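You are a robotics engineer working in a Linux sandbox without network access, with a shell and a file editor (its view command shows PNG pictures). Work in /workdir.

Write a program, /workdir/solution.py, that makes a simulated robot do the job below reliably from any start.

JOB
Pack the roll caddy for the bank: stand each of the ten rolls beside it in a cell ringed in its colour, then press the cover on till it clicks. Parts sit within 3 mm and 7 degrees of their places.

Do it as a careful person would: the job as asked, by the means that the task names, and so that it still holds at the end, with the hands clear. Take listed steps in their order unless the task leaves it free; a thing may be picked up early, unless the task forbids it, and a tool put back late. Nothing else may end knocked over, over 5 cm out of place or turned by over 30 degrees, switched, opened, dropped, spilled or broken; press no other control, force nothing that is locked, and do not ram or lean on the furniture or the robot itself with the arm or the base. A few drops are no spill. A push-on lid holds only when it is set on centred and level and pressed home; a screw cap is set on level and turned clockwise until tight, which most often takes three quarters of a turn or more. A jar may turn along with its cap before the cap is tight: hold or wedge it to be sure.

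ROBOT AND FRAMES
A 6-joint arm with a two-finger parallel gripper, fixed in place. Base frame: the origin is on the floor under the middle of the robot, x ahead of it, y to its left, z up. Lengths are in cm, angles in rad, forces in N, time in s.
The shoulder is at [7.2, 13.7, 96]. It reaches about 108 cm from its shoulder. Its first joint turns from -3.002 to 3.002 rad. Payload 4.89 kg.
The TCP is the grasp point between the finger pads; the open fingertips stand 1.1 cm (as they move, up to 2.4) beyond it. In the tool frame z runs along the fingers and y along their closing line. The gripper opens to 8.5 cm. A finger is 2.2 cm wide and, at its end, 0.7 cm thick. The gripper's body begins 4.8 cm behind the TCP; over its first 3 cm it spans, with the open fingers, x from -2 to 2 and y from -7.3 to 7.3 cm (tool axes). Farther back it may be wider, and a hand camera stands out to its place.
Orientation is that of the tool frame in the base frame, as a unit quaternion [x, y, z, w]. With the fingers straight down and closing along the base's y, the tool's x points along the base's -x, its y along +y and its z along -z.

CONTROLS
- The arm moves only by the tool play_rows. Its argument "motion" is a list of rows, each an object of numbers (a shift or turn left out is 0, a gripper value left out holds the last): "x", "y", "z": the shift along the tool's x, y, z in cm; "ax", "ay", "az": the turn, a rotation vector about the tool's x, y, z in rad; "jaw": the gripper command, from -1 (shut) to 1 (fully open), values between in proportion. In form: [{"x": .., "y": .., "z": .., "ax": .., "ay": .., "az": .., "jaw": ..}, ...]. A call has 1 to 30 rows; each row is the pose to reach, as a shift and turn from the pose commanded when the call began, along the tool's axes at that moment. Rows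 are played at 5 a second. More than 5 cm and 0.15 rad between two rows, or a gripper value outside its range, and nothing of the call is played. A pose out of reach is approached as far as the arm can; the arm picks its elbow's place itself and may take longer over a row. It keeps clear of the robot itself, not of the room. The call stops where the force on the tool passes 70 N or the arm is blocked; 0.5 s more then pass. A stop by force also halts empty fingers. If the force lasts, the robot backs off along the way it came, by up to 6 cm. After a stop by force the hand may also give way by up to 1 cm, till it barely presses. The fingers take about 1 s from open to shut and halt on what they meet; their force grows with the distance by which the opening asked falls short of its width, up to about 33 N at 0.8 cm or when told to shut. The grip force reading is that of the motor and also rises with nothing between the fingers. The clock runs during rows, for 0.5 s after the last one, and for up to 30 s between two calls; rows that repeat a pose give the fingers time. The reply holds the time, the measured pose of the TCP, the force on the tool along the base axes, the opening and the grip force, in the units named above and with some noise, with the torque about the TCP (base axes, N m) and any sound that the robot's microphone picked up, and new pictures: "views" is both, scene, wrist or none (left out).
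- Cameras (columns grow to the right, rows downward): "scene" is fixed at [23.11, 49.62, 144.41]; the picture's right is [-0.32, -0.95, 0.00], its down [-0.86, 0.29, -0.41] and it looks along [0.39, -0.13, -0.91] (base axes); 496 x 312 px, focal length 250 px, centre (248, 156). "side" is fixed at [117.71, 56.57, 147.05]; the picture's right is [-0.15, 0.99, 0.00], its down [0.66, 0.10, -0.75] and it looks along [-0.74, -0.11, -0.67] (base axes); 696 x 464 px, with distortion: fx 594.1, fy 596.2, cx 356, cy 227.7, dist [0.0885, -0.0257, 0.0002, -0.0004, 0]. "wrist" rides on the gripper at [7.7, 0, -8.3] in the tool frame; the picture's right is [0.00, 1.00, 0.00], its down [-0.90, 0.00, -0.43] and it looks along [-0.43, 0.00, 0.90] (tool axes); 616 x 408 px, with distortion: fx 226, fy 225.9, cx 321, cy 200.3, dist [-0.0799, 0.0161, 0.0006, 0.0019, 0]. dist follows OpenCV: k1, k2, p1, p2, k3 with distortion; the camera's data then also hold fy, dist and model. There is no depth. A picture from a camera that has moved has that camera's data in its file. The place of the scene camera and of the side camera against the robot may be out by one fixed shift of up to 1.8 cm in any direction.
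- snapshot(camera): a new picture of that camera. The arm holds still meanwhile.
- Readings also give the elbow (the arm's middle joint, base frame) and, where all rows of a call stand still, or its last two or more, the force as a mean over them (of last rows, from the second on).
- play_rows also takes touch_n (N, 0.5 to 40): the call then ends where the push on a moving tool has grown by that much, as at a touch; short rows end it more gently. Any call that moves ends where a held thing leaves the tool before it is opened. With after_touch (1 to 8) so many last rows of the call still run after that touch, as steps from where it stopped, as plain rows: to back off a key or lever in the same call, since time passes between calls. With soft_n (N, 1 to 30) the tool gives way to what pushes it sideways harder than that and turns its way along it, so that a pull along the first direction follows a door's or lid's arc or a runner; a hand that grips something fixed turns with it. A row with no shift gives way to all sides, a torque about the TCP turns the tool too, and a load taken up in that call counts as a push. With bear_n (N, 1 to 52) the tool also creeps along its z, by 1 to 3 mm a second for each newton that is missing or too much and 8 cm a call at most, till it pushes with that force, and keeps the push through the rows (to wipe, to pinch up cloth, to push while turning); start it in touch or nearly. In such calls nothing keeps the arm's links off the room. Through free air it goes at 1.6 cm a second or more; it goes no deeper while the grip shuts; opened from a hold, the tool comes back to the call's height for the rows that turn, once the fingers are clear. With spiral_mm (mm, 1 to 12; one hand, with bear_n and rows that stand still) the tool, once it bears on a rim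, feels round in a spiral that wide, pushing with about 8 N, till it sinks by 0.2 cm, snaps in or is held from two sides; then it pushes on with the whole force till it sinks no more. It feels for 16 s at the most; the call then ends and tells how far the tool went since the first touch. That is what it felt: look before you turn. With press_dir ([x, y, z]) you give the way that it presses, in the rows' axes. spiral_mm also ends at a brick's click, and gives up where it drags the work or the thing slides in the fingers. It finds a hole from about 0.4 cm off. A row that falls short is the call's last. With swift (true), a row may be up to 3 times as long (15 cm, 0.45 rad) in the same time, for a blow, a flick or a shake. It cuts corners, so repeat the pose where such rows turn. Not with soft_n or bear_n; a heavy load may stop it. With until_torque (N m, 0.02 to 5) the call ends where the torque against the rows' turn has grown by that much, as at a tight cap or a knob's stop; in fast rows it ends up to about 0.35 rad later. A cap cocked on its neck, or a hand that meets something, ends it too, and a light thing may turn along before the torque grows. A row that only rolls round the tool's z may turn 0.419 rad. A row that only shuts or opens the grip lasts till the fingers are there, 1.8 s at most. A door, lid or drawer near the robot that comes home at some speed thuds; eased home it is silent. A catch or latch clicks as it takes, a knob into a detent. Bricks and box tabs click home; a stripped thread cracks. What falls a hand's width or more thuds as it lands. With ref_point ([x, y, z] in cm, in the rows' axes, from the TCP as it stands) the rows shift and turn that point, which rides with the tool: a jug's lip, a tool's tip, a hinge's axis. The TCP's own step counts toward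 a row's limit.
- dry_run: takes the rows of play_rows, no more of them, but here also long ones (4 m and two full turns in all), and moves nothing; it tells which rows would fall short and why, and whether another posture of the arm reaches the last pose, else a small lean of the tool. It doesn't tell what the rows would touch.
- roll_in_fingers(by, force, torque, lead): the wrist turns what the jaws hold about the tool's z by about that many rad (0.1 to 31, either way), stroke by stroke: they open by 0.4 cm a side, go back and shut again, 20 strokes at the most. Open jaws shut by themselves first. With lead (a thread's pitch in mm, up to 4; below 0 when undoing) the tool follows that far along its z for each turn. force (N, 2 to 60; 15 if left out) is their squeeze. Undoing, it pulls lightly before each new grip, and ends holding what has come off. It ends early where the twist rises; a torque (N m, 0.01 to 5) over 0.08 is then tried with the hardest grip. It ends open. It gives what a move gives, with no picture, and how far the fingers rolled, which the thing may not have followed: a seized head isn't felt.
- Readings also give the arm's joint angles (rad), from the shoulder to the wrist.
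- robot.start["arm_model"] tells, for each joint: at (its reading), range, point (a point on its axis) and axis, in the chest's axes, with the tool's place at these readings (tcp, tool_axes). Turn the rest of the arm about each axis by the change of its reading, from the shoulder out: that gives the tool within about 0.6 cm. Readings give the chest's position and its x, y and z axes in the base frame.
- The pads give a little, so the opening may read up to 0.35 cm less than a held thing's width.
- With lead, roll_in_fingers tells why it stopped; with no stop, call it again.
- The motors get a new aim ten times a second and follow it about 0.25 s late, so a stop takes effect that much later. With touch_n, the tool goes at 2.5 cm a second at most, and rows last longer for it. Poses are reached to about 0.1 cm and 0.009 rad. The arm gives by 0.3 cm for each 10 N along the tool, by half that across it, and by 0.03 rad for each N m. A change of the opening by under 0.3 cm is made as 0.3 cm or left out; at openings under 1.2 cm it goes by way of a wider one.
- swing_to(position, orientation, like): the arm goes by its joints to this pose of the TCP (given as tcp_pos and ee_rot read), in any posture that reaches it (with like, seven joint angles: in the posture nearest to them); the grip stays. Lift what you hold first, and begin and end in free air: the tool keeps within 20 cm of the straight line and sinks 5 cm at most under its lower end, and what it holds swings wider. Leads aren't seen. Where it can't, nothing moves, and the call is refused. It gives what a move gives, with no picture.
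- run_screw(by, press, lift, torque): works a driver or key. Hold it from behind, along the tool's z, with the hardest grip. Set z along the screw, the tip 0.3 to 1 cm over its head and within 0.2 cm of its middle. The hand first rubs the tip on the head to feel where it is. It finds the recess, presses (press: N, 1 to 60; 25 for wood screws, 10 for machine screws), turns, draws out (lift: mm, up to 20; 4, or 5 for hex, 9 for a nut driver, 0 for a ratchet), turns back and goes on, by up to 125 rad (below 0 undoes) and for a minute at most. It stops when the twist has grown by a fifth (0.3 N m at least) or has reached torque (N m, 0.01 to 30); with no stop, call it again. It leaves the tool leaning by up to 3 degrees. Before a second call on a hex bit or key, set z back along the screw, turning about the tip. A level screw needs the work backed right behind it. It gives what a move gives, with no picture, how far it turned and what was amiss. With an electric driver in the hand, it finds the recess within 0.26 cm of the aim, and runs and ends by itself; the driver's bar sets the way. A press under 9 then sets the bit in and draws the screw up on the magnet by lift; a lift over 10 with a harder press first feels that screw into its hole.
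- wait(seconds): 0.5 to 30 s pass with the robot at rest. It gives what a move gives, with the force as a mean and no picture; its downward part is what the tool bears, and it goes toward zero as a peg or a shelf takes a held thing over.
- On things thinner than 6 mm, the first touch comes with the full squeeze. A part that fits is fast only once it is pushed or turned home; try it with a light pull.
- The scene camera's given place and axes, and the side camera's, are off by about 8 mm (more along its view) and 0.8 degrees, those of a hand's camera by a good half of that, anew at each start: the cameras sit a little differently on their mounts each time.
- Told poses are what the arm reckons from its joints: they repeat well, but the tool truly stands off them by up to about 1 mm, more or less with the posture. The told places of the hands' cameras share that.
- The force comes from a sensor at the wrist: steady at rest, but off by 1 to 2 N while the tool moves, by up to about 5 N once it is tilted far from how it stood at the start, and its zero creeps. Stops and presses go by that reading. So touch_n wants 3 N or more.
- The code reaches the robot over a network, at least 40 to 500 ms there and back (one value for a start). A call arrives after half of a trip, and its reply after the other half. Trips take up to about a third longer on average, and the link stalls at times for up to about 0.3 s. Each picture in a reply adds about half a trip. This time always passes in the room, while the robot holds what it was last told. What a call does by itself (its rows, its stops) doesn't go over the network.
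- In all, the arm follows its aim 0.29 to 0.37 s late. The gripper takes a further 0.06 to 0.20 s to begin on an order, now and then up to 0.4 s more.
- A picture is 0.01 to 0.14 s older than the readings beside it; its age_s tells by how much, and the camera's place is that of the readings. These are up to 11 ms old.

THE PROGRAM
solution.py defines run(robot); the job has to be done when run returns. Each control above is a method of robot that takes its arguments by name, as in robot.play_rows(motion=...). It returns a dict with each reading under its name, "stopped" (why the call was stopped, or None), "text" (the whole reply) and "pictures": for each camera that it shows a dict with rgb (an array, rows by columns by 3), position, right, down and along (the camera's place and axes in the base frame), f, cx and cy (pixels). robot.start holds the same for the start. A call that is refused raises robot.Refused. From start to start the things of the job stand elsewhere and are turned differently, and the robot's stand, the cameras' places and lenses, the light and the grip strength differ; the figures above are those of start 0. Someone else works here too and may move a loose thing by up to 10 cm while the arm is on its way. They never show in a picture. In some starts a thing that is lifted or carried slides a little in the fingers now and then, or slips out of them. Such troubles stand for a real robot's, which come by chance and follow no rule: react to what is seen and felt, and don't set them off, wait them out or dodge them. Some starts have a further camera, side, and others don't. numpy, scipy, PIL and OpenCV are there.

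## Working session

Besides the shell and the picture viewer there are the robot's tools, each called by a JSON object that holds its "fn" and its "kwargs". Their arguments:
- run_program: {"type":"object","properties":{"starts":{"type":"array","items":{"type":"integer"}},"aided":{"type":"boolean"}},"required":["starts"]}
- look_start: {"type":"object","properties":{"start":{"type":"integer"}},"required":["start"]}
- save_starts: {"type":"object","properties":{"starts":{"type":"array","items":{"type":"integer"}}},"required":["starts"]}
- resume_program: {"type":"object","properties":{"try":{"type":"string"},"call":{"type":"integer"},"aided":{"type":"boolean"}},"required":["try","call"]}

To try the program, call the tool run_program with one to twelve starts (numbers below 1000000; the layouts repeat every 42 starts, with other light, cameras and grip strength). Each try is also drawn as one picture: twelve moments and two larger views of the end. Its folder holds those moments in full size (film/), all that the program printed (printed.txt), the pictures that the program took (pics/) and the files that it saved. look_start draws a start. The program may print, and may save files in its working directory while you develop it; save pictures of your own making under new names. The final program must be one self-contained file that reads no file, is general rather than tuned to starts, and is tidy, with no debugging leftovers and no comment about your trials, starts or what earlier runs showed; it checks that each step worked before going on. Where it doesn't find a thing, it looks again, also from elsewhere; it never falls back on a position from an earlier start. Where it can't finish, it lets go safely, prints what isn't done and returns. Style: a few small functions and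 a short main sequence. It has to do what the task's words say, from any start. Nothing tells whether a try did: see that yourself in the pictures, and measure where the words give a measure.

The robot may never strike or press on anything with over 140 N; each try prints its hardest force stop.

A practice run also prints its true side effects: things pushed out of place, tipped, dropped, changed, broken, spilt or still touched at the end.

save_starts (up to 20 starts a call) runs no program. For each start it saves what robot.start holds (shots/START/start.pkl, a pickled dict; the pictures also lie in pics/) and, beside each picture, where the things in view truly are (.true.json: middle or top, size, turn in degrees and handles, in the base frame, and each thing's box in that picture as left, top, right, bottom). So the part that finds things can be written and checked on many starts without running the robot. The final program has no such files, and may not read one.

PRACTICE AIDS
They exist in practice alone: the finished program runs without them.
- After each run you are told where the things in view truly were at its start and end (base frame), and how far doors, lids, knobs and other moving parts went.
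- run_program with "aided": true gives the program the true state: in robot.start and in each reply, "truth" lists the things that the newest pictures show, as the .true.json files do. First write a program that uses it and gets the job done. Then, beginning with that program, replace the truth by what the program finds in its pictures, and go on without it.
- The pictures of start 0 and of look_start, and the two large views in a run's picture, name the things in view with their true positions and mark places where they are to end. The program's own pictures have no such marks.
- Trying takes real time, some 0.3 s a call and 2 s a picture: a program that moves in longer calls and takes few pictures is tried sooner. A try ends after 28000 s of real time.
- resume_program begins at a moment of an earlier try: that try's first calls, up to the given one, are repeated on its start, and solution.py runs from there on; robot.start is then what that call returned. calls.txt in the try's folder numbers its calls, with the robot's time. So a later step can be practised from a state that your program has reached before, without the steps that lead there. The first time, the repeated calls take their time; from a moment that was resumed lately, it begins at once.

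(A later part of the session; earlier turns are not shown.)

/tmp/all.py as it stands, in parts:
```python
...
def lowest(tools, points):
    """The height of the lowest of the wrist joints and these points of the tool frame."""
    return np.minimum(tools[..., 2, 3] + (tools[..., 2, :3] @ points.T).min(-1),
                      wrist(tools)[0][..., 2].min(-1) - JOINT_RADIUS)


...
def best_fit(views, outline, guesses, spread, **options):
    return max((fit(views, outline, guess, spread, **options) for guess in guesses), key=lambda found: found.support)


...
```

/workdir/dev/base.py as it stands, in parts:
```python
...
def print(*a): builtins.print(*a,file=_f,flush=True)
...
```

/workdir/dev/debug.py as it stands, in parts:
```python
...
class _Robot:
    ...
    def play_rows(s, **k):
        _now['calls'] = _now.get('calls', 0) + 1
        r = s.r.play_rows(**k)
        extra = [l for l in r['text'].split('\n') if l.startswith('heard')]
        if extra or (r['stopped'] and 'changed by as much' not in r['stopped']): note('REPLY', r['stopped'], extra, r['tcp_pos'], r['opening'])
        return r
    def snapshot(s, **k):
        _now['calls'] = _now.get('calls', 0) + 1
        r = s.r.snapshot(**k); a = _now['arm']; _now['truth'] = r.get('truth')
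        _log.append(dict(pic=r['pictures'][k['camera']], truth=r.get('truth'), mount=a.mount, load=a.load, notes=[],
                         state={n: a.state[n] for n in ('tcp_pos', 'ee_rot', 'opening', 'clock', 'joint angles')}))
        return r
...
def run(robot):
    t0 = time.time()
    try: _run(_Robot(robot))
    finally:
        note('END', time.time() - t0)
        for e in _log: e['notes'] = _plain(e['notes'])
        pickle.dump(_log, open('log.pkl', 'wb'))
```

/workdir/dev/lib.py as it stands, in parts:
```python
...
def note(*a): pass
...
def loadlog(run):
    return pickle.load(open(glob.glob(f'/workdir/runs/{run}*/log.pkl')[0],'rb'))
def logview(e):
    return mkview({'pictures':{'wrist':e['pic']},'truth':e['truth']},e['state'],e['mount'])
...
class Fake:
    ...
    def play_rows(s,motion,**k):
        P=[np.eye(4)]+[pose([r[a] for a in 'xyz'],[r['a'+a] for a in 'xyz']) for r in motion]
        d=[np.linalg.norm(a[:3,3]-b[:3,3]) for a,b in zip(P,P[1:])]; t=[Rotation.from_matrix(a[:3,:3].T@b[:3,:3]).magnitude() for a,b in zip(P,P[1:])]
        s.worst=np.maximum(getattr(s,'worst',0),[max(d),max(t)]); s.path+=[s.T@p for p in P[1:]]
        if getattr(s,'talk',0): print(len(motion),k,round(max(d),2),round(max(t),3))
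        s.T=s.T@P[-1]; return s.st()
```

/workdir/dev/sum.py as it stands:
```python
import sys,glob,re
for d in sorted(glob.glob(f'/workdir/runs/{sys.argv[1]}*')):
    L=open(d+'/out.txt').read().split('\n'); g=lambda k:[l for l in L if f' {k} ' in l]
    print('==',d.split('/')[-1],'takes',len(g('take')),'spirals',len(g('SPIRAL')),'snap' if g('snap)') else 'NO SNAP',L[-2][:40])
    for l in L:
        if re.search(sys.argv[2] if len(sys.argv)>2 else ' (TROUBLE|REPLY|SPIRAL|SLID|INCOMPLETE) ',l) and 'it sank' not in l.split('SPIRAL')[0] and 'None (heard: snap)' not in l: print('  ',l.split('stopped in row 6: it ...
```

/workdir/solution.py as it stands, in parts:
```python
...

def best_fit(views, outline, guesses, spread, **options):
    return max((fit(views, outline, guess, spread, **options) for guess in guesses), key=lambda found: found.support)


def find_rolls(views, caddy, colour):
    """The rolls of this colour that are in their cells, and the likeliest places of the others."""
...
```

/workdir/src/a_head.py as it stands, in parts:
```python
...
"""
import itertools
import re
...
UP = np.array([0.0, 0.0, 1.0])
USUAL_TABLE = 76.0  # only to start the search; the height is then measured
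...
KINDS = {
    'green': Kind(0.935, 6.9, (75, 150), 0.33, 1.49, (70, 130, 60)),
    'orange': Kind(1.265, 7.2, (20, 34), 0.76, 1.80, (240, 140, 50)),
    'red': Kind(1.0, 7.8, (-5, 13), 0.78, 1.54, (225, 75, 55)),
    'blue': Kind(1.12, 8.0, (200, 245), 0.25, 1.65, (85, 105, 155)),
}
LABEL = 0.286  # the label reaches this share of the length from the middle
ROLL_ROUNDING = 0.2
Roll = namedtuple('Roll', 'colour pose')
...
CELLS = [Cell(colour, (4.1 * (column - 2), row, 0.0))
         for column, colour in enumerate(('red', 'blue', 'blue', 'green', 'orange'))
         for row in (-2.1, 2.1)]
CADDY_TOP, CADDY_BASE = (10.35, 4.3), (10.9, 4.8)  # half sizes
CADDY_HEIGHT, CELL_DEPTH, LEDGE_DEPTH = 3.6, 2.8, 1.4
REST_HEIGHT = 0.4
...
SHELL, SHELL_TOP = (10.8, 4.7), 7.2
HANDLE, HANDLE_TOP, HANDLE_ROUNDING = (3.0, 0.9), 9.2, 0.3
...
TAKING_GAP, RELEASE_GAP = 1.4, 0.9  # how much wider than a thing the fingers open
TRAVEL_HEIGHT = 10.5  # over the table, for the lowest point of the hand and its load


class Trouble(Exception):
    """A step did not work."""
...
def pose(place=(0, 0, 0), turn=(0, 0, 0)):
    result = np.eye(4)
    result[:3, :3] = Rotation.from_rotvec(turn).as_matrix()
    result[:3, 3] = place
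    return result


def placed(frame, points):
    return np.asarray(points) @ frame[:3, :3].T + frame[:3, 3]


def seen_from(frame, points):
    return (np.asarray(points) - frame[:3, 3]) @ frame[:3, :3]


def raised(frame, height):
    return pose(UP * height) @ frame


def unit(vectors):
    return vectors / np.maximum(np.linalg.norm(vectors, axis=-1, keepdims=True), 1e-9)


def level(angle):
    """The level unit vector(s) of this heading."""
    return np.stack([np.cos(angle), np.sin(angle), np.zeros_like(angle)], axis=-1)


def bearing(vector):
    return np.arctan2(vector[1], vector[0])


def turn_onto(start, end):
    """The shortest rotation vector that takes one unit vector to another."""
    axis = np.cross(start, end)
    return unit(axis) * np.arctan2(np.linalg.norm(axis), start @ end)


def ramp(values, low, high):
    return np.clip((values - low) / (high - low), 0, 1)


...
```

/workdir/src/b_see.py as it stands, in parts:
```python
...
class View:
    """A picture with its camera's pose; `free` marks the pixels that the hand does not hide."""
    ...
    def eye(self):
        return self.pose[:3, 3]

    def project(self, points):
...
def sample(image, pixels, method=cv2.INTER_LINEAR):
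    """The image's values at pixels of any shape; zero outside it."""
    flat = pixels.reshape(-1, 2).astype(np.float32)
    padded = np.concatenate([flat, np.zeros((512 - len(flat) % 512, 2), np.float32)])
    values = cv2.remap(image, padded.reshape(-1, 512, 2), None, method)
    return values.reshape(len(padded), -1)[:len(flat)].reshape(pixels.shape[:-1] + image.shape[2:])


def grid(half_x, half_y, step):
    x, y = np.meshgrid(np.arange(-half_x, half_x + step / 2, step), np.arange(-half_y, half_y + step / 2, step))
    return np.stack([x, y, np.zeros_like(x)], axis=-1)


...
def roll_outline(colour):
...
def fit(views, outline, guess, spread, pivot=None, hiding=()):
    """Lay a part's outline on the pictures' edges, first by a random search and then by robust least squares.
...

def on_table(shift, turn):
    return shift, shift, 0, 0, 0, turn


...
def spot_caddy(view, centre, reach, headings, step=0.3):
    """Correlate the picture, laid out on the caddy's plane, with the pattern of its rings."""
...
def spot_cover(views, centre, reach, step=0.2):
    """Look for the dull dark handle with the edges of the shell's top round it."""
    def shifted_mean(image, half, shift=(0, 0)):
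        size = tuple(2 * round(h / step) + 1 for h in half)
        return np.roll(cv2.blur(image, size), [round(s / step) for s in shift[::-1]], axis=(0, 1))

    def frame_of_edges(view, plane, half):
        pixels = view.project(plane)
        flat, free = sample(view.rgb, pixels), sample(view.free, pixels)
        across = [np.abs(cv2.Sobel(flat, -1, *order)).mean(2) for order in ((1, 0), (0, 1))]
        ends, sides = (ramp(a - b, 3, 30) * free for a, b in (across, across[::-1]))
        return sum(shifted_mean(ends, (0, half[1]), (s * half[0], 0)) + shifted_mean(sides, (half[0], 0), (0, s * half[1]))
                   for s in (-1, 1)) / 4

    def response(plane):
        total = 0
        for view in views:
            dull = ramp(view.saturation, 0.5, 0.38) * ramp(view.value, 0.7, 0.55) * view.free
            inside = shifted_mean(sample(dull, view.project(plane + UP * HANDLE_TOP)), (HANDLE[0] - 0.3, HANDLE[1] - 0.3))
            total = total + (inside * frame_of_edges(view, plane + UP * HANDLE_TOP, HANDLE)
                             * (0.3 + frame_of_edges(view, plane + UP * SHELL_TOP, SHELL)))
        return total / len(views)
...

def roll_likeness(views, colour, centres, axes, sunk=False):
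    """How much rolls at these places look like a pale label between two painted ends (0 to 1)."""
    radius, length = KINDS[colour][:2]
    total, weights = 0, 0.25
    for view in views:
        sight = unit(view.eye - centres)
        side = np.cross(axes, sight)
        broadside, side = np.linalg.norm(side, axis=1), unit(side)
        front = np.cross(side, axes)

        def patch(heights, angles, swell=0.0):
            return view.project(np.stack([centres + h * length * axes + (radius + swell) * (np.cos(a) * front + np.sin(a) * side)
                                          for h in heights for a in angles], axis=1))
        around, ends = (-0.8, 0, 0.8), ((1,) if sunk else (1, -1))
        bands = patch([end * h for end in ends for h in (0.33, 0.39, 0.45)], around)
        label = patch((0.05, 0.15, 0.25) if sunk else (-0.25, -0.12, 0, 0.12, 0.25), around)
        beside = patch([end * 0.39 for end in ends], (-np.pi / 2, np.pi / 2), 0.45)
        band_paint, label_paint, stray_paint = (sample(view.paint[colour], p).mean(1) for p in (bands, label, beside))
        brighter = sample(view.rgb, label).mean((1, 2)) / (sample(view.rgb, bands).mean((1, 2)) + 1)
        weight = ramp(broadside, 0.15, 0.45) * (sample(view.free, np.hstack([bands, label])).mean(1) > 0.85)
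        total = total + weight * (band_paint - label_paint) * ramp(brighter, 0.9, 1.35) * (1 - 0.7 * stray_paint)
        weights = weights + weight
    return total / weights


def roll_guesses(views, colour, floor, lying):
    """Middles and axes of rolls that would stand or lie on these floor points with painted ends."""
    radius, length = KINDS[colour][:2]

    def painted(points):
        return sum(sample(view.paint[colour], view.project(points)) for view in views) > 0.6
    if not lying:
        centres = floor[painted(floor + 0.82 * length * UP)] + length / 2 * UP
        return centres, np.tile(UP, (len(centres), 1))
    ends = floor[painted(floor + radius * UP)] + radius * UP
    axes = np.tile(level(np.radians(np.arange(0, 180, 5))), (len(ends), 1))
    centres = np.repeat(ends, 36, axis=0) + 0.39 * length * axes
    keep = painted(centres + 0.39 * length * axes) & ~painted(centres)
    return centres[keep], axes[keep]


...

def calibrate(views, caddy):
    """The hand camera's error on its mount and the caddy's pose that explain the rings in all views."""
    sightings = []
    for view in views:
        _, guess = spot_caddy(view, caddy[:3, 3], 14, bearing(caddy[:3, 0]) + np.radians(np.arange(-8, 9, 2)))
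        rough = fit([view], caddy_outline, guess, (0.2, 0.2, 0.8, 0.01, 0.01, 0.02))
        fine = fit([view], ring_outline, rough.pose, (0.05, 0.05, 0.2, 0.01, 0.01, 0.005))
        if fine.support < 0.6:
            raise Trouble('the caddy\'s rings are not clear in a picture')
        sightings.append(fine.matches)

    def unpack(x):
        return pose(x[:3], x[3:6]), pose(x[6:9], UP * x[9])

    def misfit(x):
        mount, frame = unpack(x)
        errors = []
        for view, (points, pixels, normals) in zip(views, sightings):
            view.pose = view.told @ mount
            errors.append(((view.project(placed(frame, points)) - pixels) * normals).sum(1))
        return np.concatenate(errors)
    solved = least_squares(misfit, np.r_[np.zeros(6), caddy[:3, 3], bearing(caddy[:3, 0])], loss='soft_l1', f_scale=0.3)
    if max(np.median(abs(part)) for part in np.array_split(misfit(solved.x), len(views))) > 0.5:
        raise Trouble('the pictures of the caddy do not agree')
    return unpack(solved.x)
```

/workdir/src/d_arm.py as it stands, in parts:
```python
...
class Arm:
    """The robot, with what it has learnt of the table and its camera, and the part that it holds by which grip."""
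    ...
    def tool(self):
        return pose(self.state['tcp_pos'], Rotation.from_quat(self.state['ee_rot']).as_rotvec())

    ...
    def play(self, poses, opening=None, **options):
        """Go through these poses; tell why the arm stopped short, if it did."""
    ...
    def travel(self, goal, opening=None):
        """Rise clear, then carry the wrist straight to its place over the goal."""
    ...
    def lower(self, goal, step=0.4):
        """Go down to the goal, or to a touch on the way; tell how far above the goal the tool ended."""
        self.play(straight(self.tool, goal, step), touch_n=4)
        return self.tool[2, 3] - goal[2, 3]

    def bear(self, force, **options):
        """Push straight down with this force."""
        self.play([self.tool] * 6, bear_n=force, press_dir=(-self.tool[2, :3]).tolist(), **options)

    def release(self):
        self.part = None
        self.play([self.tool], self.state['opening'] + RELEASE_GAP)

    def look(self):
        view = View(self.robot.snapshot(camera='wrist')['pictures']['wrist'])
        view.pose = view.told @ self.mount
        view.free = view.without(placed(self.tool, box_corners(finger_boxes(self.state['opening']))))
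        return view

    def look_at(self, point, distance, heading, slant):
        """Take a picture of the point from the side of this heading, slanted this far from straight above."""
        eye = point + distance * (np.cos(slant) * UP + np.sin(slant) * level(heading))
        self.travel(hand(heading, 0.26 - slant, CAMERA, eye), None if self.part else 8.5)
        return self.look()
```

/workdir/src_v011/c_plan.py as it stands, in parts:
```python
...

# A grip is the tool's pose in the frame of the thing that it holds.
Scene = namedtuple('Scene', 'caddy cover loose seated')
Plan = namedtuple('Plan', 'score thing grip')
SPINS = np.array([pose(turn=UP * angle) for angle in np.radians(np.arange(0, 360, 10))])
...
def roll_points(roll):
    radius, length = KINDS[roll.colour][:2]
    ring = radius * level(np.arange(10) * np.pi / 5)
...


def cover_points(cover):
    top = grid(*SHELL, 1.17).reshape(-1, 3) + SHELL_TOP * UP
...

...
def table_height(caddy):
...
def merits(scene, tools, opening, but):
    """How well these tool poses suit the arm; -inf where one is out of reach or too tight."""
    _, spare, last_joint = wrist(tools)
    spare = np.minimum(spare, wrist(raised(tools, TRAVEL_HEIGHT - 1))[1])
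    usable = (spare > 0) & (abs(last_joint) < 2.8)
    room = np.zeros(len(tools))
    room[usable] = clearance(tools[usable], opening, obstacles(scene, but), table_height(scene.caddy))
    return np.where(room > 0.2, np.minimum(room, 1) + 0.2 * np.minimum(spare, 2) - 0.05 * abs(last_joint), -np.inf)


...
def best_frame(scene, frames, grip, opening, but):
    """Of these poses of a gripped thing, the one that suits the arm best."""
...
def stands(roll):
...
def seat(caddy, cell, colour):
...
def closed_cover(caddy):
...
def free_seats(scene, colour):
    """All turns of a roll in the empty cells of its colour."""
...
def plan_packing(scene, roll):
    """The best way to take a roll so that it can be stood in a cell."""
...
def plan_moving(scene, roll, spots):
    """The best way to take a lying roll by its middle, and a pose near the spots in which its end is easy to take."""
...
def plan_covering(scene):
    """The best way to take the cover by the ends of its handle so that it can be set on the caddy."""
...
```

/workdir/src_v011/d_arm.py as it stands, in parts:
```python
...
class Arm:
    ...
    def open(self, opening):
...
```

View /tmp/v.png

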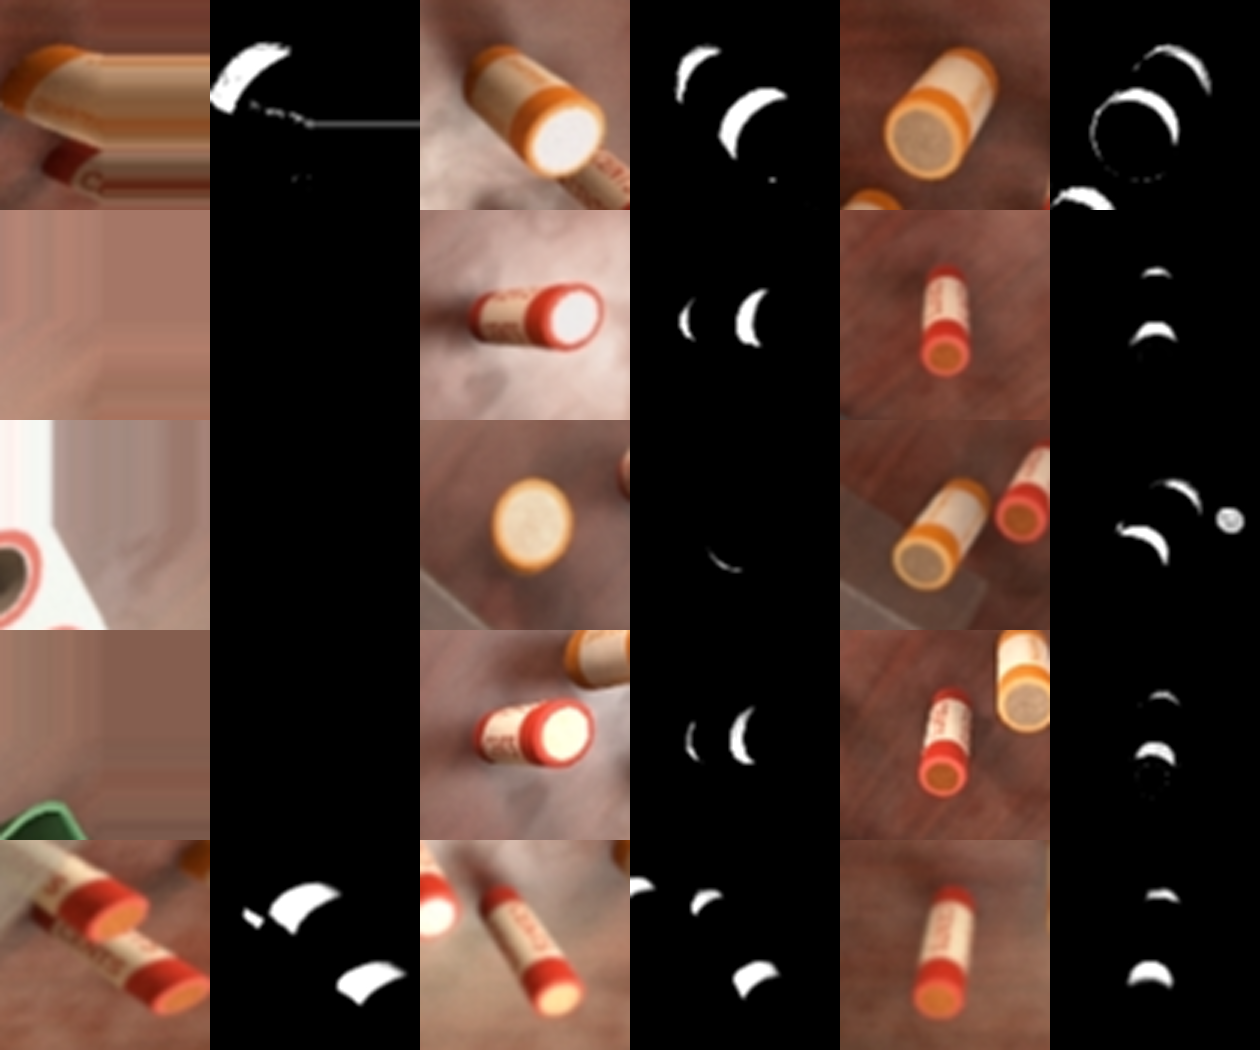

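```bash
cd /workdir && python - <<'E'
s=open('src/b_see.py').read()
i=s.index('def roll_likeness'); j=s.index('def calibrate')
s=s[:i]+'''def roll_likeness(views, colour, centres, axes, sunk=False):
    """How much rolls at these places look like a pale label between two painted ends (0 to 1)."""
    radius, length = KINDS[colour][:2]
    around, ends = (-0.8, 0, 0.8), ((1,) if sunk else (1, -1))
    total, weights = 0, 0.25
    for view in views:
        side = np.cross(axes, unit(view.eye - centres))
        broadside, side = np.linalg.norm(side, axis=1), unit(side)
        front = np.cross(side, axes)

        def patch(heights, angles, swell=0.0):
            rim = [(radius + swell) * (np.cos(angle) * front + np.sin(angle) * side) for angle in angles]
            return view.project(np.stack([centres + h * length * axes + r for h in heights for r in rim], axis=1))
        bands = patch([end * height for end in ends for height in (0.33, 0.39, 0.45)], around)
        label = patch((0.05, 0.15, 0.25) if sunk else (-0.25, -0.12, 0, 0.12, 0.25), around)
        beside = patch([end * BAND for end in ends], (-np.pi / 2, np.pi / 2), 0.45)
        band_paint, label_paint, stray_paint = (sample(view.paint[colour], p).mean(1) for p in (bands, label, beside))
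        brighter = sample(view.rgb, label).mean((1, 2)) / (sample(view.rgb, bands).mean((1, 2)) + 1)
        weight = ramp(broadside, 0.15, 0.45) * (sample(view.free, np.hstack([bands, label])).mean(1) > 0.85)
        total = total + weight * (band_paint - label_paint) * ramp(brighter, 0.9, 1.35) * (1 - 0.7 * stray_paint)
        weights = weights + weight
    return total / weights


def painted(views, colour, points, shift=0.0):
    """Which points show this colour, once shifted level towards the eye by so much."""
    pixels = (view.project(points + shift * unit((view.eye - points) * (1, 1, 0))) for view in views)
    return np.mean([sample(view.paint[colour], p) for view, p in zip(views, pixels)], axis=0) > 0.2


def standing_guesses(views, colour, floor):
    """Middles and axes of rolls that would stand on these points with a painted top."""
    radius, length = KINDS[colour][:2]
    centres = floor[painted(views, colour, floor + (0.5 + BAND) * length * UP, radius)] + length / 2 * UP
    return centres, np.tile(UP, (len(centres), 1))


def lying_guesses(views, colour, floor, slopes):
    """Middles and axes of rolls with painted ends that would rise from these points at these slopes."""
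    radius, length = KINDS[colour][:2]
    ends = floor[painted(views, colour, floor + radius * UP)] + radius * UP
    directions = np.vstack([np.cos(slope) * level(np.radians(np.arange(0, 360, 6))) + np.sin(slope) * UP
                            for slope in slopes])
    axes = np.tile(directions, (len(ends), 1))
    centres = np.repeat(ends, len(directions), axis=0) + BAND * length * axes
    keep = ~painted(views, colour, centres)
    keep[keep] = painted(views, colour, centres[keep] + BAND * length * axes[keep])
    return centres[keep], axes[keep]


def spot_rolls(views, colour, guesses):
    """The guesses that look most like rolls, the best first."""
    centres, axes = map(np.vstack, zip(*guesses))
    scores = roll_likeness(views, colour, centres, axes)
    centres, axes, scores = (values[scores > 0.12] for values in (centres, axes, scores))
    found = []
    while scores.any() and len(found) < 8:
        top = scores.argmax()
        found.append(Roll(colour, pose(centres[top], turn_onto(UP, axes[top]))))
        for own, other in itertools.product(KINDS[colour].length * np.linspace(-0.4, 0.4, 5), repeat=2):
            gaps = np.linalg.norm(centres + other * axes - centres[top] - own * axes[top], axis=1)
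            scores[gaps < 1.6 * KINDS[colour].radius] = 0
    return found


'''+s[j:]
s=s.replace('''        return sum(shifted_mean(ends, (0, half[1]), (s * half[0], 0)) + shifted_mean(sides, (half[0], 0), (0, s * half[1]))
                   for s in (-1, 1)) / 4
''','''        return sum(shifted_mean(ends, (0, half[1]), (sign * half[0], 0))
                   + shifted_mean(sides, (half[0], 0), (0, sign * half[1])) for sign in (-1, 1)) / 4
''').replace('''            inside = shifted_mean(sample(dull, view.project(plane + UP * HANDLE_TOP)), (HANDLE[0] - 0.3, HANDLE[1] - 0.3))
''','''            inside = shifted_mean(sample(dull, view.project(plane + UP * HANDLE_TOP)), np.subtract(HANDLE, 0.3))
''')
open('src/b_see.py','w').write(s)
s=open('src/a_head.py').read()
s=s.replace("LABEL = 0.286  # the label reaches this share of the length from the middle\n","LABEL, BAND = 0.286, 0.39  # from the middle to the label's edge and to the painted bands, as shares of the length\n")
open('src/a_head.py','w').write(s)
s=open('src/c_plan.py').read()
s=s.replace("""# A grip is the tool's pose in the frame of the thing that it holds.
Scene = namedtuple('Scene', 'caddy cover loose seated')
""","""# A grip is the tool's pose in the frame of the thing that it holds. Snags are tool poses in which a grip failed.
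Scene = namedtuple('Scene', 'caddy cover loose seated snags')
""")
s=s.replace("""    usable = (spare > 0) & (abs(last_joint) < 2.8)
""","""    usable = (spare > 0) & (abs(last_joint) < 2.8)
    for snag in scene.snags:
        usable &= np.linalg.norm(tools - snag, axis=(1, 2)) > 1.0
""")
open('src/c_plan.py','w').write(s)
E
cat > src/e_job.py <<'E'
# ---------------------------------------------------------------- finding the things

def find_caddy(arm):
    """Find the caddy and learn from it how the hand camera sits; look round the room if it is not where it seemed."""
    def sightings():
        yield [View(picture) for picture in arm.robot.start['pictures'].values()]
        for heading in np.radians([45, 0, 90, -45]):
            yield [arm.look_at(80 * level(heading) + USUAL_TABLE * UP, 45, heading + np.pi, 0.5)]

    middle, headings = (35, 0, USUAL_TABLE + CADDY_HEIGHT), np.radians(range(0, 360, 6))
    for views in sightings():
        score, caddy = max((spot_caddy(view, middle, 110, headings, 0.4) for view in views), key=lambda found: found[0])
        if score > 0.4:
            inward = bearing(caddy[:3, 3]) + np.pi
            views = [arm.look_at(caddy[:3, 3], distance, inward + turn, slant)
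                     for distance, turn, slant in ((23, -2.2, -0.1), (24, -1.2, 0.2), (28, 0, 0.7), (24, 1.3, 0.3))]
            try:
                arm.mount, caddy = calibrate(views, caddy)
            except Trouble:
                continue
            arm.table = table_height(caddy)
            return caddy
    raise Trouble('the caddy was not found')


def overviews(arm, caddy, turn, slant):
    """Three pictures that cover the table on both sides of the caddy."""
    inward = bearing(caddy[:3, 3]) + np.pi
    middle = caddy[:3, 3] + 6 * level(inward)
    return [arm.look_at(middle + side * level(inward + np.pi / 2), 32, inward + turn, slant) for side in (16, -6, -26)]


def refind_caddy(views, known):
    headings = bearing(known.caddy[:3, 0]) + np.radians(range(-45, 46, 3))
    guesses = [known.caddy] + [spot_caddy(view, known.caddy[:3, 3], 28, headings)[1] for view in views[1::3]]
    return best_fit(views, caddy_outline, guesses, on_table(0.3, 0.02), hiding=list(map(roll_points, known.seated)))


def find_cover(views, caddy, last):
    """The cover on the table, or else wherever it has come to rest."""
    foot = caddy[:3, 3] - CADDY_HEIGHT * UP
    guesses = [spot_cover(views, foot, 38)[1]] + ([] if last is None else [last])
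    found = best_fit(views, cover_outline, guesses, on_table(0.3, 0.04))
    if found.support < 0.45:
        guesses += [spot_cover(views, foot + height * UP, 30)[1] for height in (1, CADDY_HEIGHT - LEDGE_DEPTH, 4, 6)]
        found = best_fit(views, cover_outline, guesses, (0.3, 0.3, 0.5, 0.08, 0.08, 0.04))
    return found


def rolls_in_cells(views, caddy, colour):
    """The rolls of this colour that stand in cells of their own colour, and those in other cells."""
    seats = np.array([seat(caddy, cell, colour) for cell in CELLS])
    likeness = roll_likeness(views, colour, seats[:, :3, 3], seats[:, :3, 2], sunk=True)
    note('sunk', colour, np.round(likeness, 2))
    own = np.array([cell.colour == colour for cell in CELLS])
    return ([Roll(colour, place) for place in seats[chosen]]
            for chosen in (own & (likeness > 0.2), ~own & (likeness > 0.35)))


def loose_rolls(views, caddy, colour, count, thorough):
    """The likeliest places of so many rolls: on the table or, in a thorough search, also propped up or on a thing."""
    floor = grid(48, 48, 0.3).reshape(-1, 3)
    floor = floor[np.linalg.norm(floor, axis=1) < 48] + caddy[:3, 3] - CADDY_HEIGHT * UP
    table = floor[(abs(seen_from(caddy, floor)[:, :2]) > CADDY_BASE).any(1)]
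    guesses = [standing_guesses(views, colour, table), lying_guesses(views, colour, table + REST_HEIGHT / 2 * UP, [0])]
    if thorough:
        guesses.append(standing_guesses(views, colour, floor + CADDY_HEIGHT * UP))
        guesses.append(lying_guesses(views, colour, table[::2] + REST_HEIGHT * UP, np.radians([12, 24, 36, 48, 60])))
        guesses += [lying_guesses(views, colour, floor[::2] + height * UP, [0]) for height in (1.4, 2.5, 3.6, SHELL_TOP)]
    fits = [fit(views, roll_outline(colour), roll.pose, roll_doubt(roll, 0.2))
            for roll in spot_rolls(views, colour, guesses)]
    note('found', colour, [(float(roll_likeness(views, colour, f.pose[None, :3, 3], f.pose[None, :3, 2])[0]), f.support, Roll(colour, f.pose)) for f in fits])
    fits.sort(key=lambda found: -found.support)
    return [Roll(colour, found.pose) for found in fits[:count] if found.support > 0.52]


def roll_doubt(roll, height):
    """The spread for fitting a roll: one that lies may also be higher or lower, and one that slopes may slope more."""
    slope = 0.06 * (0.05 < abs(roll.pose[2, 2]) < 0.99)
    return on_table(0.2, 0) if stands(roll) else (0.2, 0.2, height, slope, slope, 0.04)


def find_rolls(views, caddy, thorough):
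    loose, seated = [], []
    for colour in KINDS:
        home, found = rolls_in_cells(views, caddy, colour)
        wanted = sum(cell.colour == colour for cell in CELLS) - len(home)
        others = []
        for deep in (False, True)[:1 + thorough]:
            if len(found + others) < wanted:
                others = loose_rolls(views, caddy, colour, wanted - len(found), deep)
        loose, seated = loose + found + others, seated + home
    return loose, seated


def survey(arm, known, rounds):
    """Look over the table at least so many times, and again from elsewhere while something is not accounted for."""
    views, scene = [], None
    for done, (turn, slant) in enumerate(((0, 0.6), (0.9, 0.35), (-0.9, 0.35)), 1):
        views += overviews(arm, known.caddy, turn, slant)
        if done < rounds:
            continue
        caddy = refind_caddy(views, known)
        cover = find_cover(views, caddy.pose, known.cover)
        note('caddy', caddy)
        note('cover', cover)
        if caddy.support > 0.45 and cover.support > 0.4:
            scene = known._replace(caddy=caddy.pose, cover=cover.pose)
            if not (packed(known) and covered(scene)):
                loose, seated = find_rolls(views, caddy.pose, done > 1)
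                scene = scene._replace(loose=loose, seated=seated)
            if len(scene.loose + scene.seated) >= len(CELLS):
                break
        note('INCOMPLETE', scene and (len(scene.loose), len(scene.seated)))
    if scene is None:
        raise Trouble('the caddy or its cover is not clear in the pictures')
    return scene


def packed(scene):
    return len(scene.seated) == len(CELLS)


def covered(scene):
    return np.linalg.norm(scene.cover[:2, 3] - scene.caddy[:2, 3]) < SHELL[1]


# ---------------------------------------------------------------- handling

# What the hand needs to know of a roll or the cover.
Part = namedtuple('Part', 'name outline points width')
COVER = Part('cover', cover_outline, cover_points(np.eye(4)), 2 * HANDLE[0])


def roll_part(colour):
    return Part(colour + ' roll', roll_outline(colour), roll_points(Roll(colour, np.eye(4))), 2 * KINDS[colour].radius)


def take(arm, scene, part, plan, doubt):
    """Check the part's place from close by and grip it."""
    arm.travel(plan.thing @ plan.grip, part.width + TAKING_GAP)
    found = fit([arm.look()], part.outline, plan.thing, doubt)
    note('take', part.name, found, plan.thing)
    scene.snags.append(plan.thing @ plan.grip)
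    if found.support < 0.45:
        raise Trouble(f'the {part.name} is not where it was seen')
    goal = found.pose @ plan.grip
    arm.travel(goal)
    if arm.lower(goal) > 0.35:
        raise Trouble(f'the fingers met something over the {part.name}')
    arm.play([arm.tool], 0)
    note('gripped', arm.state['opening'], arm.state['grasp_force'], arm.state['contact_force'])
    if not -0.4 < arm.state['opening'] - part.width < 0.25:
        arm.release()
        raise Trouble(f'the fingers missed the {part.name}')
    scene.snags.pop()
    arm.part, arm.grip = part, plan.grip @ pose(seen_from(goal, arm.tool[:3, 3]) * (1, 0, 1))


def seen_grip(arm, view):
    """The grip that the picture shows, which differs if the part has slid or swung between the pads."""
    outline, held, pads = arm.part.outline, arm.tool @ np.linalg.inv(arm.grip), arm.tool @ pose((0, 0, 1.6))
    steady = fit([view], outline, held, (0.04, 0.04, 0.04, 0.004, 0.004, 0.004), pads)
    swung = [pads @ pose(turn=(0, angle, 0)) @ np.linalg.inv(pads) @ held for angle in np.linspace(-0.6, 0.6, 13)]
    fits = [fit([view], outline, guess, (0.4, 0.04, 0.4, 0.004, 0.05, 0.004), pads) for guess in swung]
    fits = [found for found in fits if arm.part is COVER or np.hypot(*seen_from(found.pose, view.eye)[:2]) > 3]
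    slid = max(fits + [steady], key=lambda found: found.support)
    note('grip', arm.part.name, steady, slid, held)
    note(*(('SLID', np.round(seen_from(arm.tool, slid.pose[:3, 3]) - seen_from(arm.tool, held[:3, 3]), 2), float(np.arccos(min(1, slid.pose[:3, 2] @ held[:3, 2])))) if slid.support > steady.support + 0.2 else ('steady',)))
    return np.linalg.inv((slid if slid.support > steady.support + 0.2 else steady).pose) @ arm.tool


def line_up(arm, scene, places, but):
    """Hover over the best of these places at the caddy; return the tool's goal as seen from there."""
    opening = arm.part.width + RELEASE_GAP
    for _ in range(3):
        put = best_frame(scene, places, arm.grip, opening, but)
        if put.thing is None:
            break
        arm.travel(put.thing @ arm.grip)
        view = arm.look()
        arm.grip = seen_grip(arm, view)
        if best_frame(scene, put.thing[None], arm.grip, opening, but).score < put.score - 0.5:
            continue
        hiding = list(map(roll_points, scene.seated)) + ([] if arm.part is COVER else [placed(arm.tool, arm.load)])
        caddy = fit([view], caddy_outline, scene.caddy, (0.2, 0.2, 0.08, 0.002, 0.002, 0.01), hiding=hiding)
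        note('lineup', caddy, scene.caddy)
        if caddy.support < 0.55:
            raise Trouble('the caddy is not where it was seen')
        seen = caddy.pose @ np.linalg.inv(scene.caddy) @ put.thing
        return pose(seen[:3, 3], UP * bearing(seen[:3, 0])) @ arm.grip
    raise Trouble(f'there is no room to set the {arm.part.name} in place')


def slide_in(arm, goal, depth):
    """Lower the load by its last `depth` into place, feeling for the way in if it lands on the edge."""
    arm.travel(goal)
    gap = arm.lower(raised(goal, depth + 0.6)) + depth + 0.6
    for _ in range(2):
        if depth / 2 < gap < depth + 0.9:
            gap = arm.lower(raised(goal, -0.3), 0.2) - 0.3
            note('lowered', np.round(arm.tool[:3, 3] - goal[:3, 3], 2), arm.state['contact_force'])
    if depth / 2 < gap < depth + 1.5:
        arm.bear(6, spiral_mm=4)
        note('SPIRAL', np.round(arm.tool[:3, 3] - goal[:3, 3], 2), arm.state['contact_force'], arm.state['stopped'])
    return arm.tool[2, 3] - goal[2, 3] < depth / 2


def set_down(arm, place):
    goal = place @ arm.grip
    arm.travel(goal)
    if arm.lower(raised(goal, 0.6)) < 0.3:
        arm.lower(raised(goal, -1.0), 0.15)
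    arm.release()


def pack_roll(arm, scene, roll, plan):
    take(arm, scene, roll_part(roll.colour), plan, roll_doubt(roll, 0.1))
    try:
        for _ in range(3):
            if slide_in(arm, line_up(arm, scene, free_seats(scene, roll.colour), roll), CELL_DEPTH):
                arm.release()
                return
        raise Trouble(f'the {roll.colour} roll does not go into its cell')
    finally:
        if arm.part:
            set_down(arm, plan.thing)


def handle_next_roll(arm, scene, spots):
    """Pack one roll, the standing and short ones first; if none can be stood up from where it lies, move one."""
    rolls = sorted(scene.loose, key=lambda roll: (not stands(roll), KINDS[roll.colour].length))
    for roll in rolls:
        plan = plan_packing(scene, roll)
        if plan.thing is not None:
            return pack_roll(arm, scene, roll, plan)
    for roll in itertools.filterfalse(stands, rolls):
        plan, rest = plan_moving(scene, roll, spots)
        if plan.thing is not None:
            take(arm, scene, roll_part(roll.colour), plan, roll_doubt(roll, 0.1))
            return set_down(arm, rest)
    scene.snags.clear()
    raise Trouble('no roll was found that the hand can take')


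def press_home(arm):
    """Press ever harder till there is a click, then ease off; tell whether there was one."""
    for force in (27, 35, 43):
        arm.bear(force)
        note('press', force, arm.tool[:3, 3], arm.state['contact_force'], arm.clicked)
        if arm.clicked:
            break
    arm.bear(2)
    return arm.clicked


def fit_cover(arm, scene):
    plan = plan_covering(scene)
    if plan.thing is None:
        scene.snags.clear()
        raise Trouble('the hand cannot get at the cover')
    take(arm, scene, COVER, plan, on_table(0.2, 0.02))
    try:
        for _ in range(4):
            goal = line_up(arm, scene, closed_cover(scene.caddy) @ SPINS[::18], scene.cover)
            if slide_in(arm, goal, LEDGE_DEPTH) and press_home(arm):
                arm.release()
                return
        raise Trouble('the cover does not click on')
    finally:
        if arm.part:
            set_down(arm, plan.thing)


def closed(arm, scene):
    """Whether the cover has clicked and is seen in its place."""
    gap = seen_from(closed_cover(scene.caddy), scene.cover[:3, 3])
    note('closed', np.round(gap, 2), scene.cover[2, :3].round(3))
    return arm.clicked and np.linalg.norm(gap) < 0.6


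def do_job(arm):
    """Take one step after each look over the table, till the job is seen done or gets no further."""
    scene, spots, most, idle = Scene(find_caddy(arm), None, [], [], []), [], 0, 0
    while idle < PATIENCE:
        idle += 1
        try:
            scene = survey(arm, scene, min(idle // 2, 3))
            spots = spots or [roll.pose[:3, 3] for roll in scene.loose if stands(roll)]
            if len(scene.seated) > most:
                most, idle = len(scene.seated), 0
            if not packed(scene):
                handle_next_roll(arm, scene, spots)
            elif not closed(arm, scene):
                fit_cover(arm, scene)
            else:
                return
        except Trouble as trouble:
            print(f'Looking again: {trouble}.')
            note('TROUBLE', trouble)
    raise Trouble(f'{len(scene.seated)} of the {len(CELLS)} rolls are in their cells and the cover is not seen closed')


def run(robot):
    arm = Arm(robot)
    try:
        do_job(arm)
        print('The caddy is packed and its cover has clicked on.')
    except Trouble as trouble:
        print(f'Not done: {trouble}.')
E
python - <<'E'
s=open('/workdir/src/b_see.py').read()
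s=s.replace('''def on_table(shift, turn):''','''def best_fit(views, outline, guesses, spread, **options):
    return max((fit(views, outline, guess, spread, **options) for guess in guesses), key=lambda found: found.support)


def on_table(shift, turn):''')
open('/workdir/src/b_see.py','w').write(s)
s=open('/workdir/src/a_head.py').read()
s=s.replace('''its load

''','''its load
PATIENCE = 12  # steps without a further roll packed, before giving up

''',1)
open('/workdir/src/a_head.py','w').write(s)
E
./build.sh; cat runs/011_start19/calls.txt | tail -14 | cut -c1-200
```

```text
1129 solution.py
219 487.6 s play_rows
220 490.0 s play_rows
221 491.9 s play_rows
222 494.0 s play_rows
223 495.7 s play_rows
224 495.8 s snapshot
225 497.4 s play_rows
226 501.5 s play_rows
227 504.6 s play_rows
228 506.5 s play_rows
229 508.4 s play_rows
230 509.6 s play_rows
231 510.7 s play_rows
232 512.2 s play_rows
```

```bash
cd /workdir && python - <<'E'
f='src/e_job.py'; s=open(f).read()
s=s.replace('''    guesses = [spot_cover(views, foot, 38)[1]] + ([] if last is None else [last])
''','''    guesses = [spot_cover(views, foot, 38)[1]] + ([] if last is None else [last, closed_cover(caddy)])
''')
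s=s.replace('''def pack_roll(''','''def let_go(arm):
    """Put down whatever is still held, right where it is."""
    if arm.part:
        arm.lower(raised(arm.tool, arm.table - lowest(arm.tool, arm.load) - 0.5), 0.2)
        arm.release()


def pack_roll(''')
s=s.replace('''        try:
            scene = survey(''','''        try:
            let_go(arm)
            scene = survey(''')
s=s.replace('''        print(f'Not done: {trouble}.')
''','''        print(f'Not done: {trouble}.')
        with contextlib.suppress(Trouble):
            let_go(arm)
            arm.travel(raised(arm.tool, 5))
''')
open(f,'w').write(s)
f='src/a_head.py'; s=open(f).read(); s=s.replace('import itertools','import contextlib\nimport itertools'); open(f,'w').write(s)
f='dev/debug.py'; s=open(f).read()
s=s.replace('''        r = s.r.play_rows(**k)
''','''        a = _now['arm']; _now['held'] = _now.get('held', 0) + 1 if a.part else 0
        if _now['held'] == 1 and _rng.random() < DROP or _now['held'] == 2 and _rng.random() < CARRY_DROP:
            n = int(_rng.integers(3, 6)) if _now['held'] == 1 else int(_rng.integers(1, len(k['motion']) + 1))
            rows = k['motion'][:n]; rows = rows + [dict(rows[-1], jaw=min(1, a.state['opening'] / 4.25 - 0.6))] * 3
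            r = dict(s.r.play_rows(motion=rows)); r['stopped'] = 'INJECTED the held thing left the tool'; _now['held'] = 9
        else: r = s.r.play_rows(**k)
''')
s=s.replace('''    t0 = time.time()
''','''    global _rng
    t0 = time.time(); _rng = np.random.default_rng(int(robot.start['pictures']['wrist']['rgb'].sum()))
''')
s=s.replace("load=a.load,","load=a.load, grip=a.grip,")
open(f,'w').write(s)
E
cat > build.sh <<'E'
#!/bin/bash
cd /workdir
for f in src/*.py; do cat $f; echo; echo; done > /tmp/all.py
if [ "$1" = final ]; then python dev/strip.py /tmp/all.py > solution.py; else (cat /tmp/all.py dev/debug.py; echo "DROP, CARRY_DROP = ${1:-0}, ${2:-0}") > solution.py; fi
python -m py_compile solution.py && wc -l solution.py
E
sed -i 's/ (TROUBLE|REPLY|SPIRAL|SLID|INCOMPLETE) / (TROUBLE|INCOMPLETE|closed) /' dev/sum.py
cat > dev/t8.py <<'E'
# replay surveys of a run with the current code
from lib import *
import lib
for run in sys.argv[1:]:
    L=loadlog(run); o=[]
    for i,e in enumerate(L):
        N=[n for n in e['notes'] if n[0]=='caddy']
        if not N or i>30: continue
        views=[logview(x) for x in L[i-2:i+1]]; C=N[0][1][1]; t0=time.time()
        rec=[]; lib.note=lambda *a: rec.append(a)
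        loose,seated=find_rolls(views,C,False); t1=time.time()
        F=[x for a in rec if a[0]=='found' for x in a[2]]
        o.append('v%d %d+%d lk%.2f su%.2f/%.2f %.0fs'%(i,len(loose),len(seated),min(x[0] for x in F if x[1]>.52),min(x[1] for x in F if x[1]>.52),max([0]+[x[1] for x in F if x[1]<=.52]),t1-t0))
    print(run,' | '.join(o),flush=True)
E
cd dev; python t8.py 011_start14 011_start15 011_start16 011_start41 011_start20
```

```text
011_start14 v6 10+0 lk0.65 su0.67/0.35 2s | v11 9+1 lk0.65 su0.65/0.44 2s | v15 9+1 lk0.23 su0.78/0.46 2s | v18 9+1 lk0.57 su0.76/0.41 2s | v23 8+2 lk0.23 su0.78/0.44 2s | v26 8+2 lk0.56 su0.72/0.40 2s
011_start15 v6 10+0 lk0.21 su0.69/0.41 2s | v11 9+1 lk0.22 su0.72/0.34 1s | v16 8+2 lk0.23 su0.76/0.41 1s | v19 8+2 lk0.33 su0.80/0.48 1s | v22 8+2 lk0.20 su0.68/0.46 1s | v27 7+3 lk0.63 su0.80/0.39 1s
011_start16 v6 10+0 lk0.37 su0.63/0.33 2s | v11 9+1 lk0.35 su0.63/0.35 2s | v16 8+2 lk0.39 su0.64/0.39 1s | v21 7+3 lk0.38 su0.60/0.30 1s | v25 7+3 lk0.26 su0.58/0.40 1s | v28 6+3 lk0.41 su0.68/0.46 1s
011_start41 v6 10+0 lk0.51 su0.76/0.37 2s | v11 9+1 lk0.52 su0.74/0.40 2s | v15 9+1 lk0.26 su0.83/0.41 2s | v18 9+1 lk0.34 su0.68/0.41 2s | v22 9+1 lk0.34 su0.66/0.52 2s | v27 8+2 lk0.33 su0.69/0.51 1s
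011_start20 v6 10+0 lk0.42 su0.61/0.33 2s | v11 9+1 lk0.41 su0.62/0.28 1s | v16 8+2 lk0.40 su0.61/0.28 1s | v21 7+3 lk0.41 su0.60/0.26 1s | v26 6+4 lk0.42 su0.61/0.29 1s
```

```bash
cd /workdir && ./build.sh 0.55 0
```

```text
1148 solution.py
```

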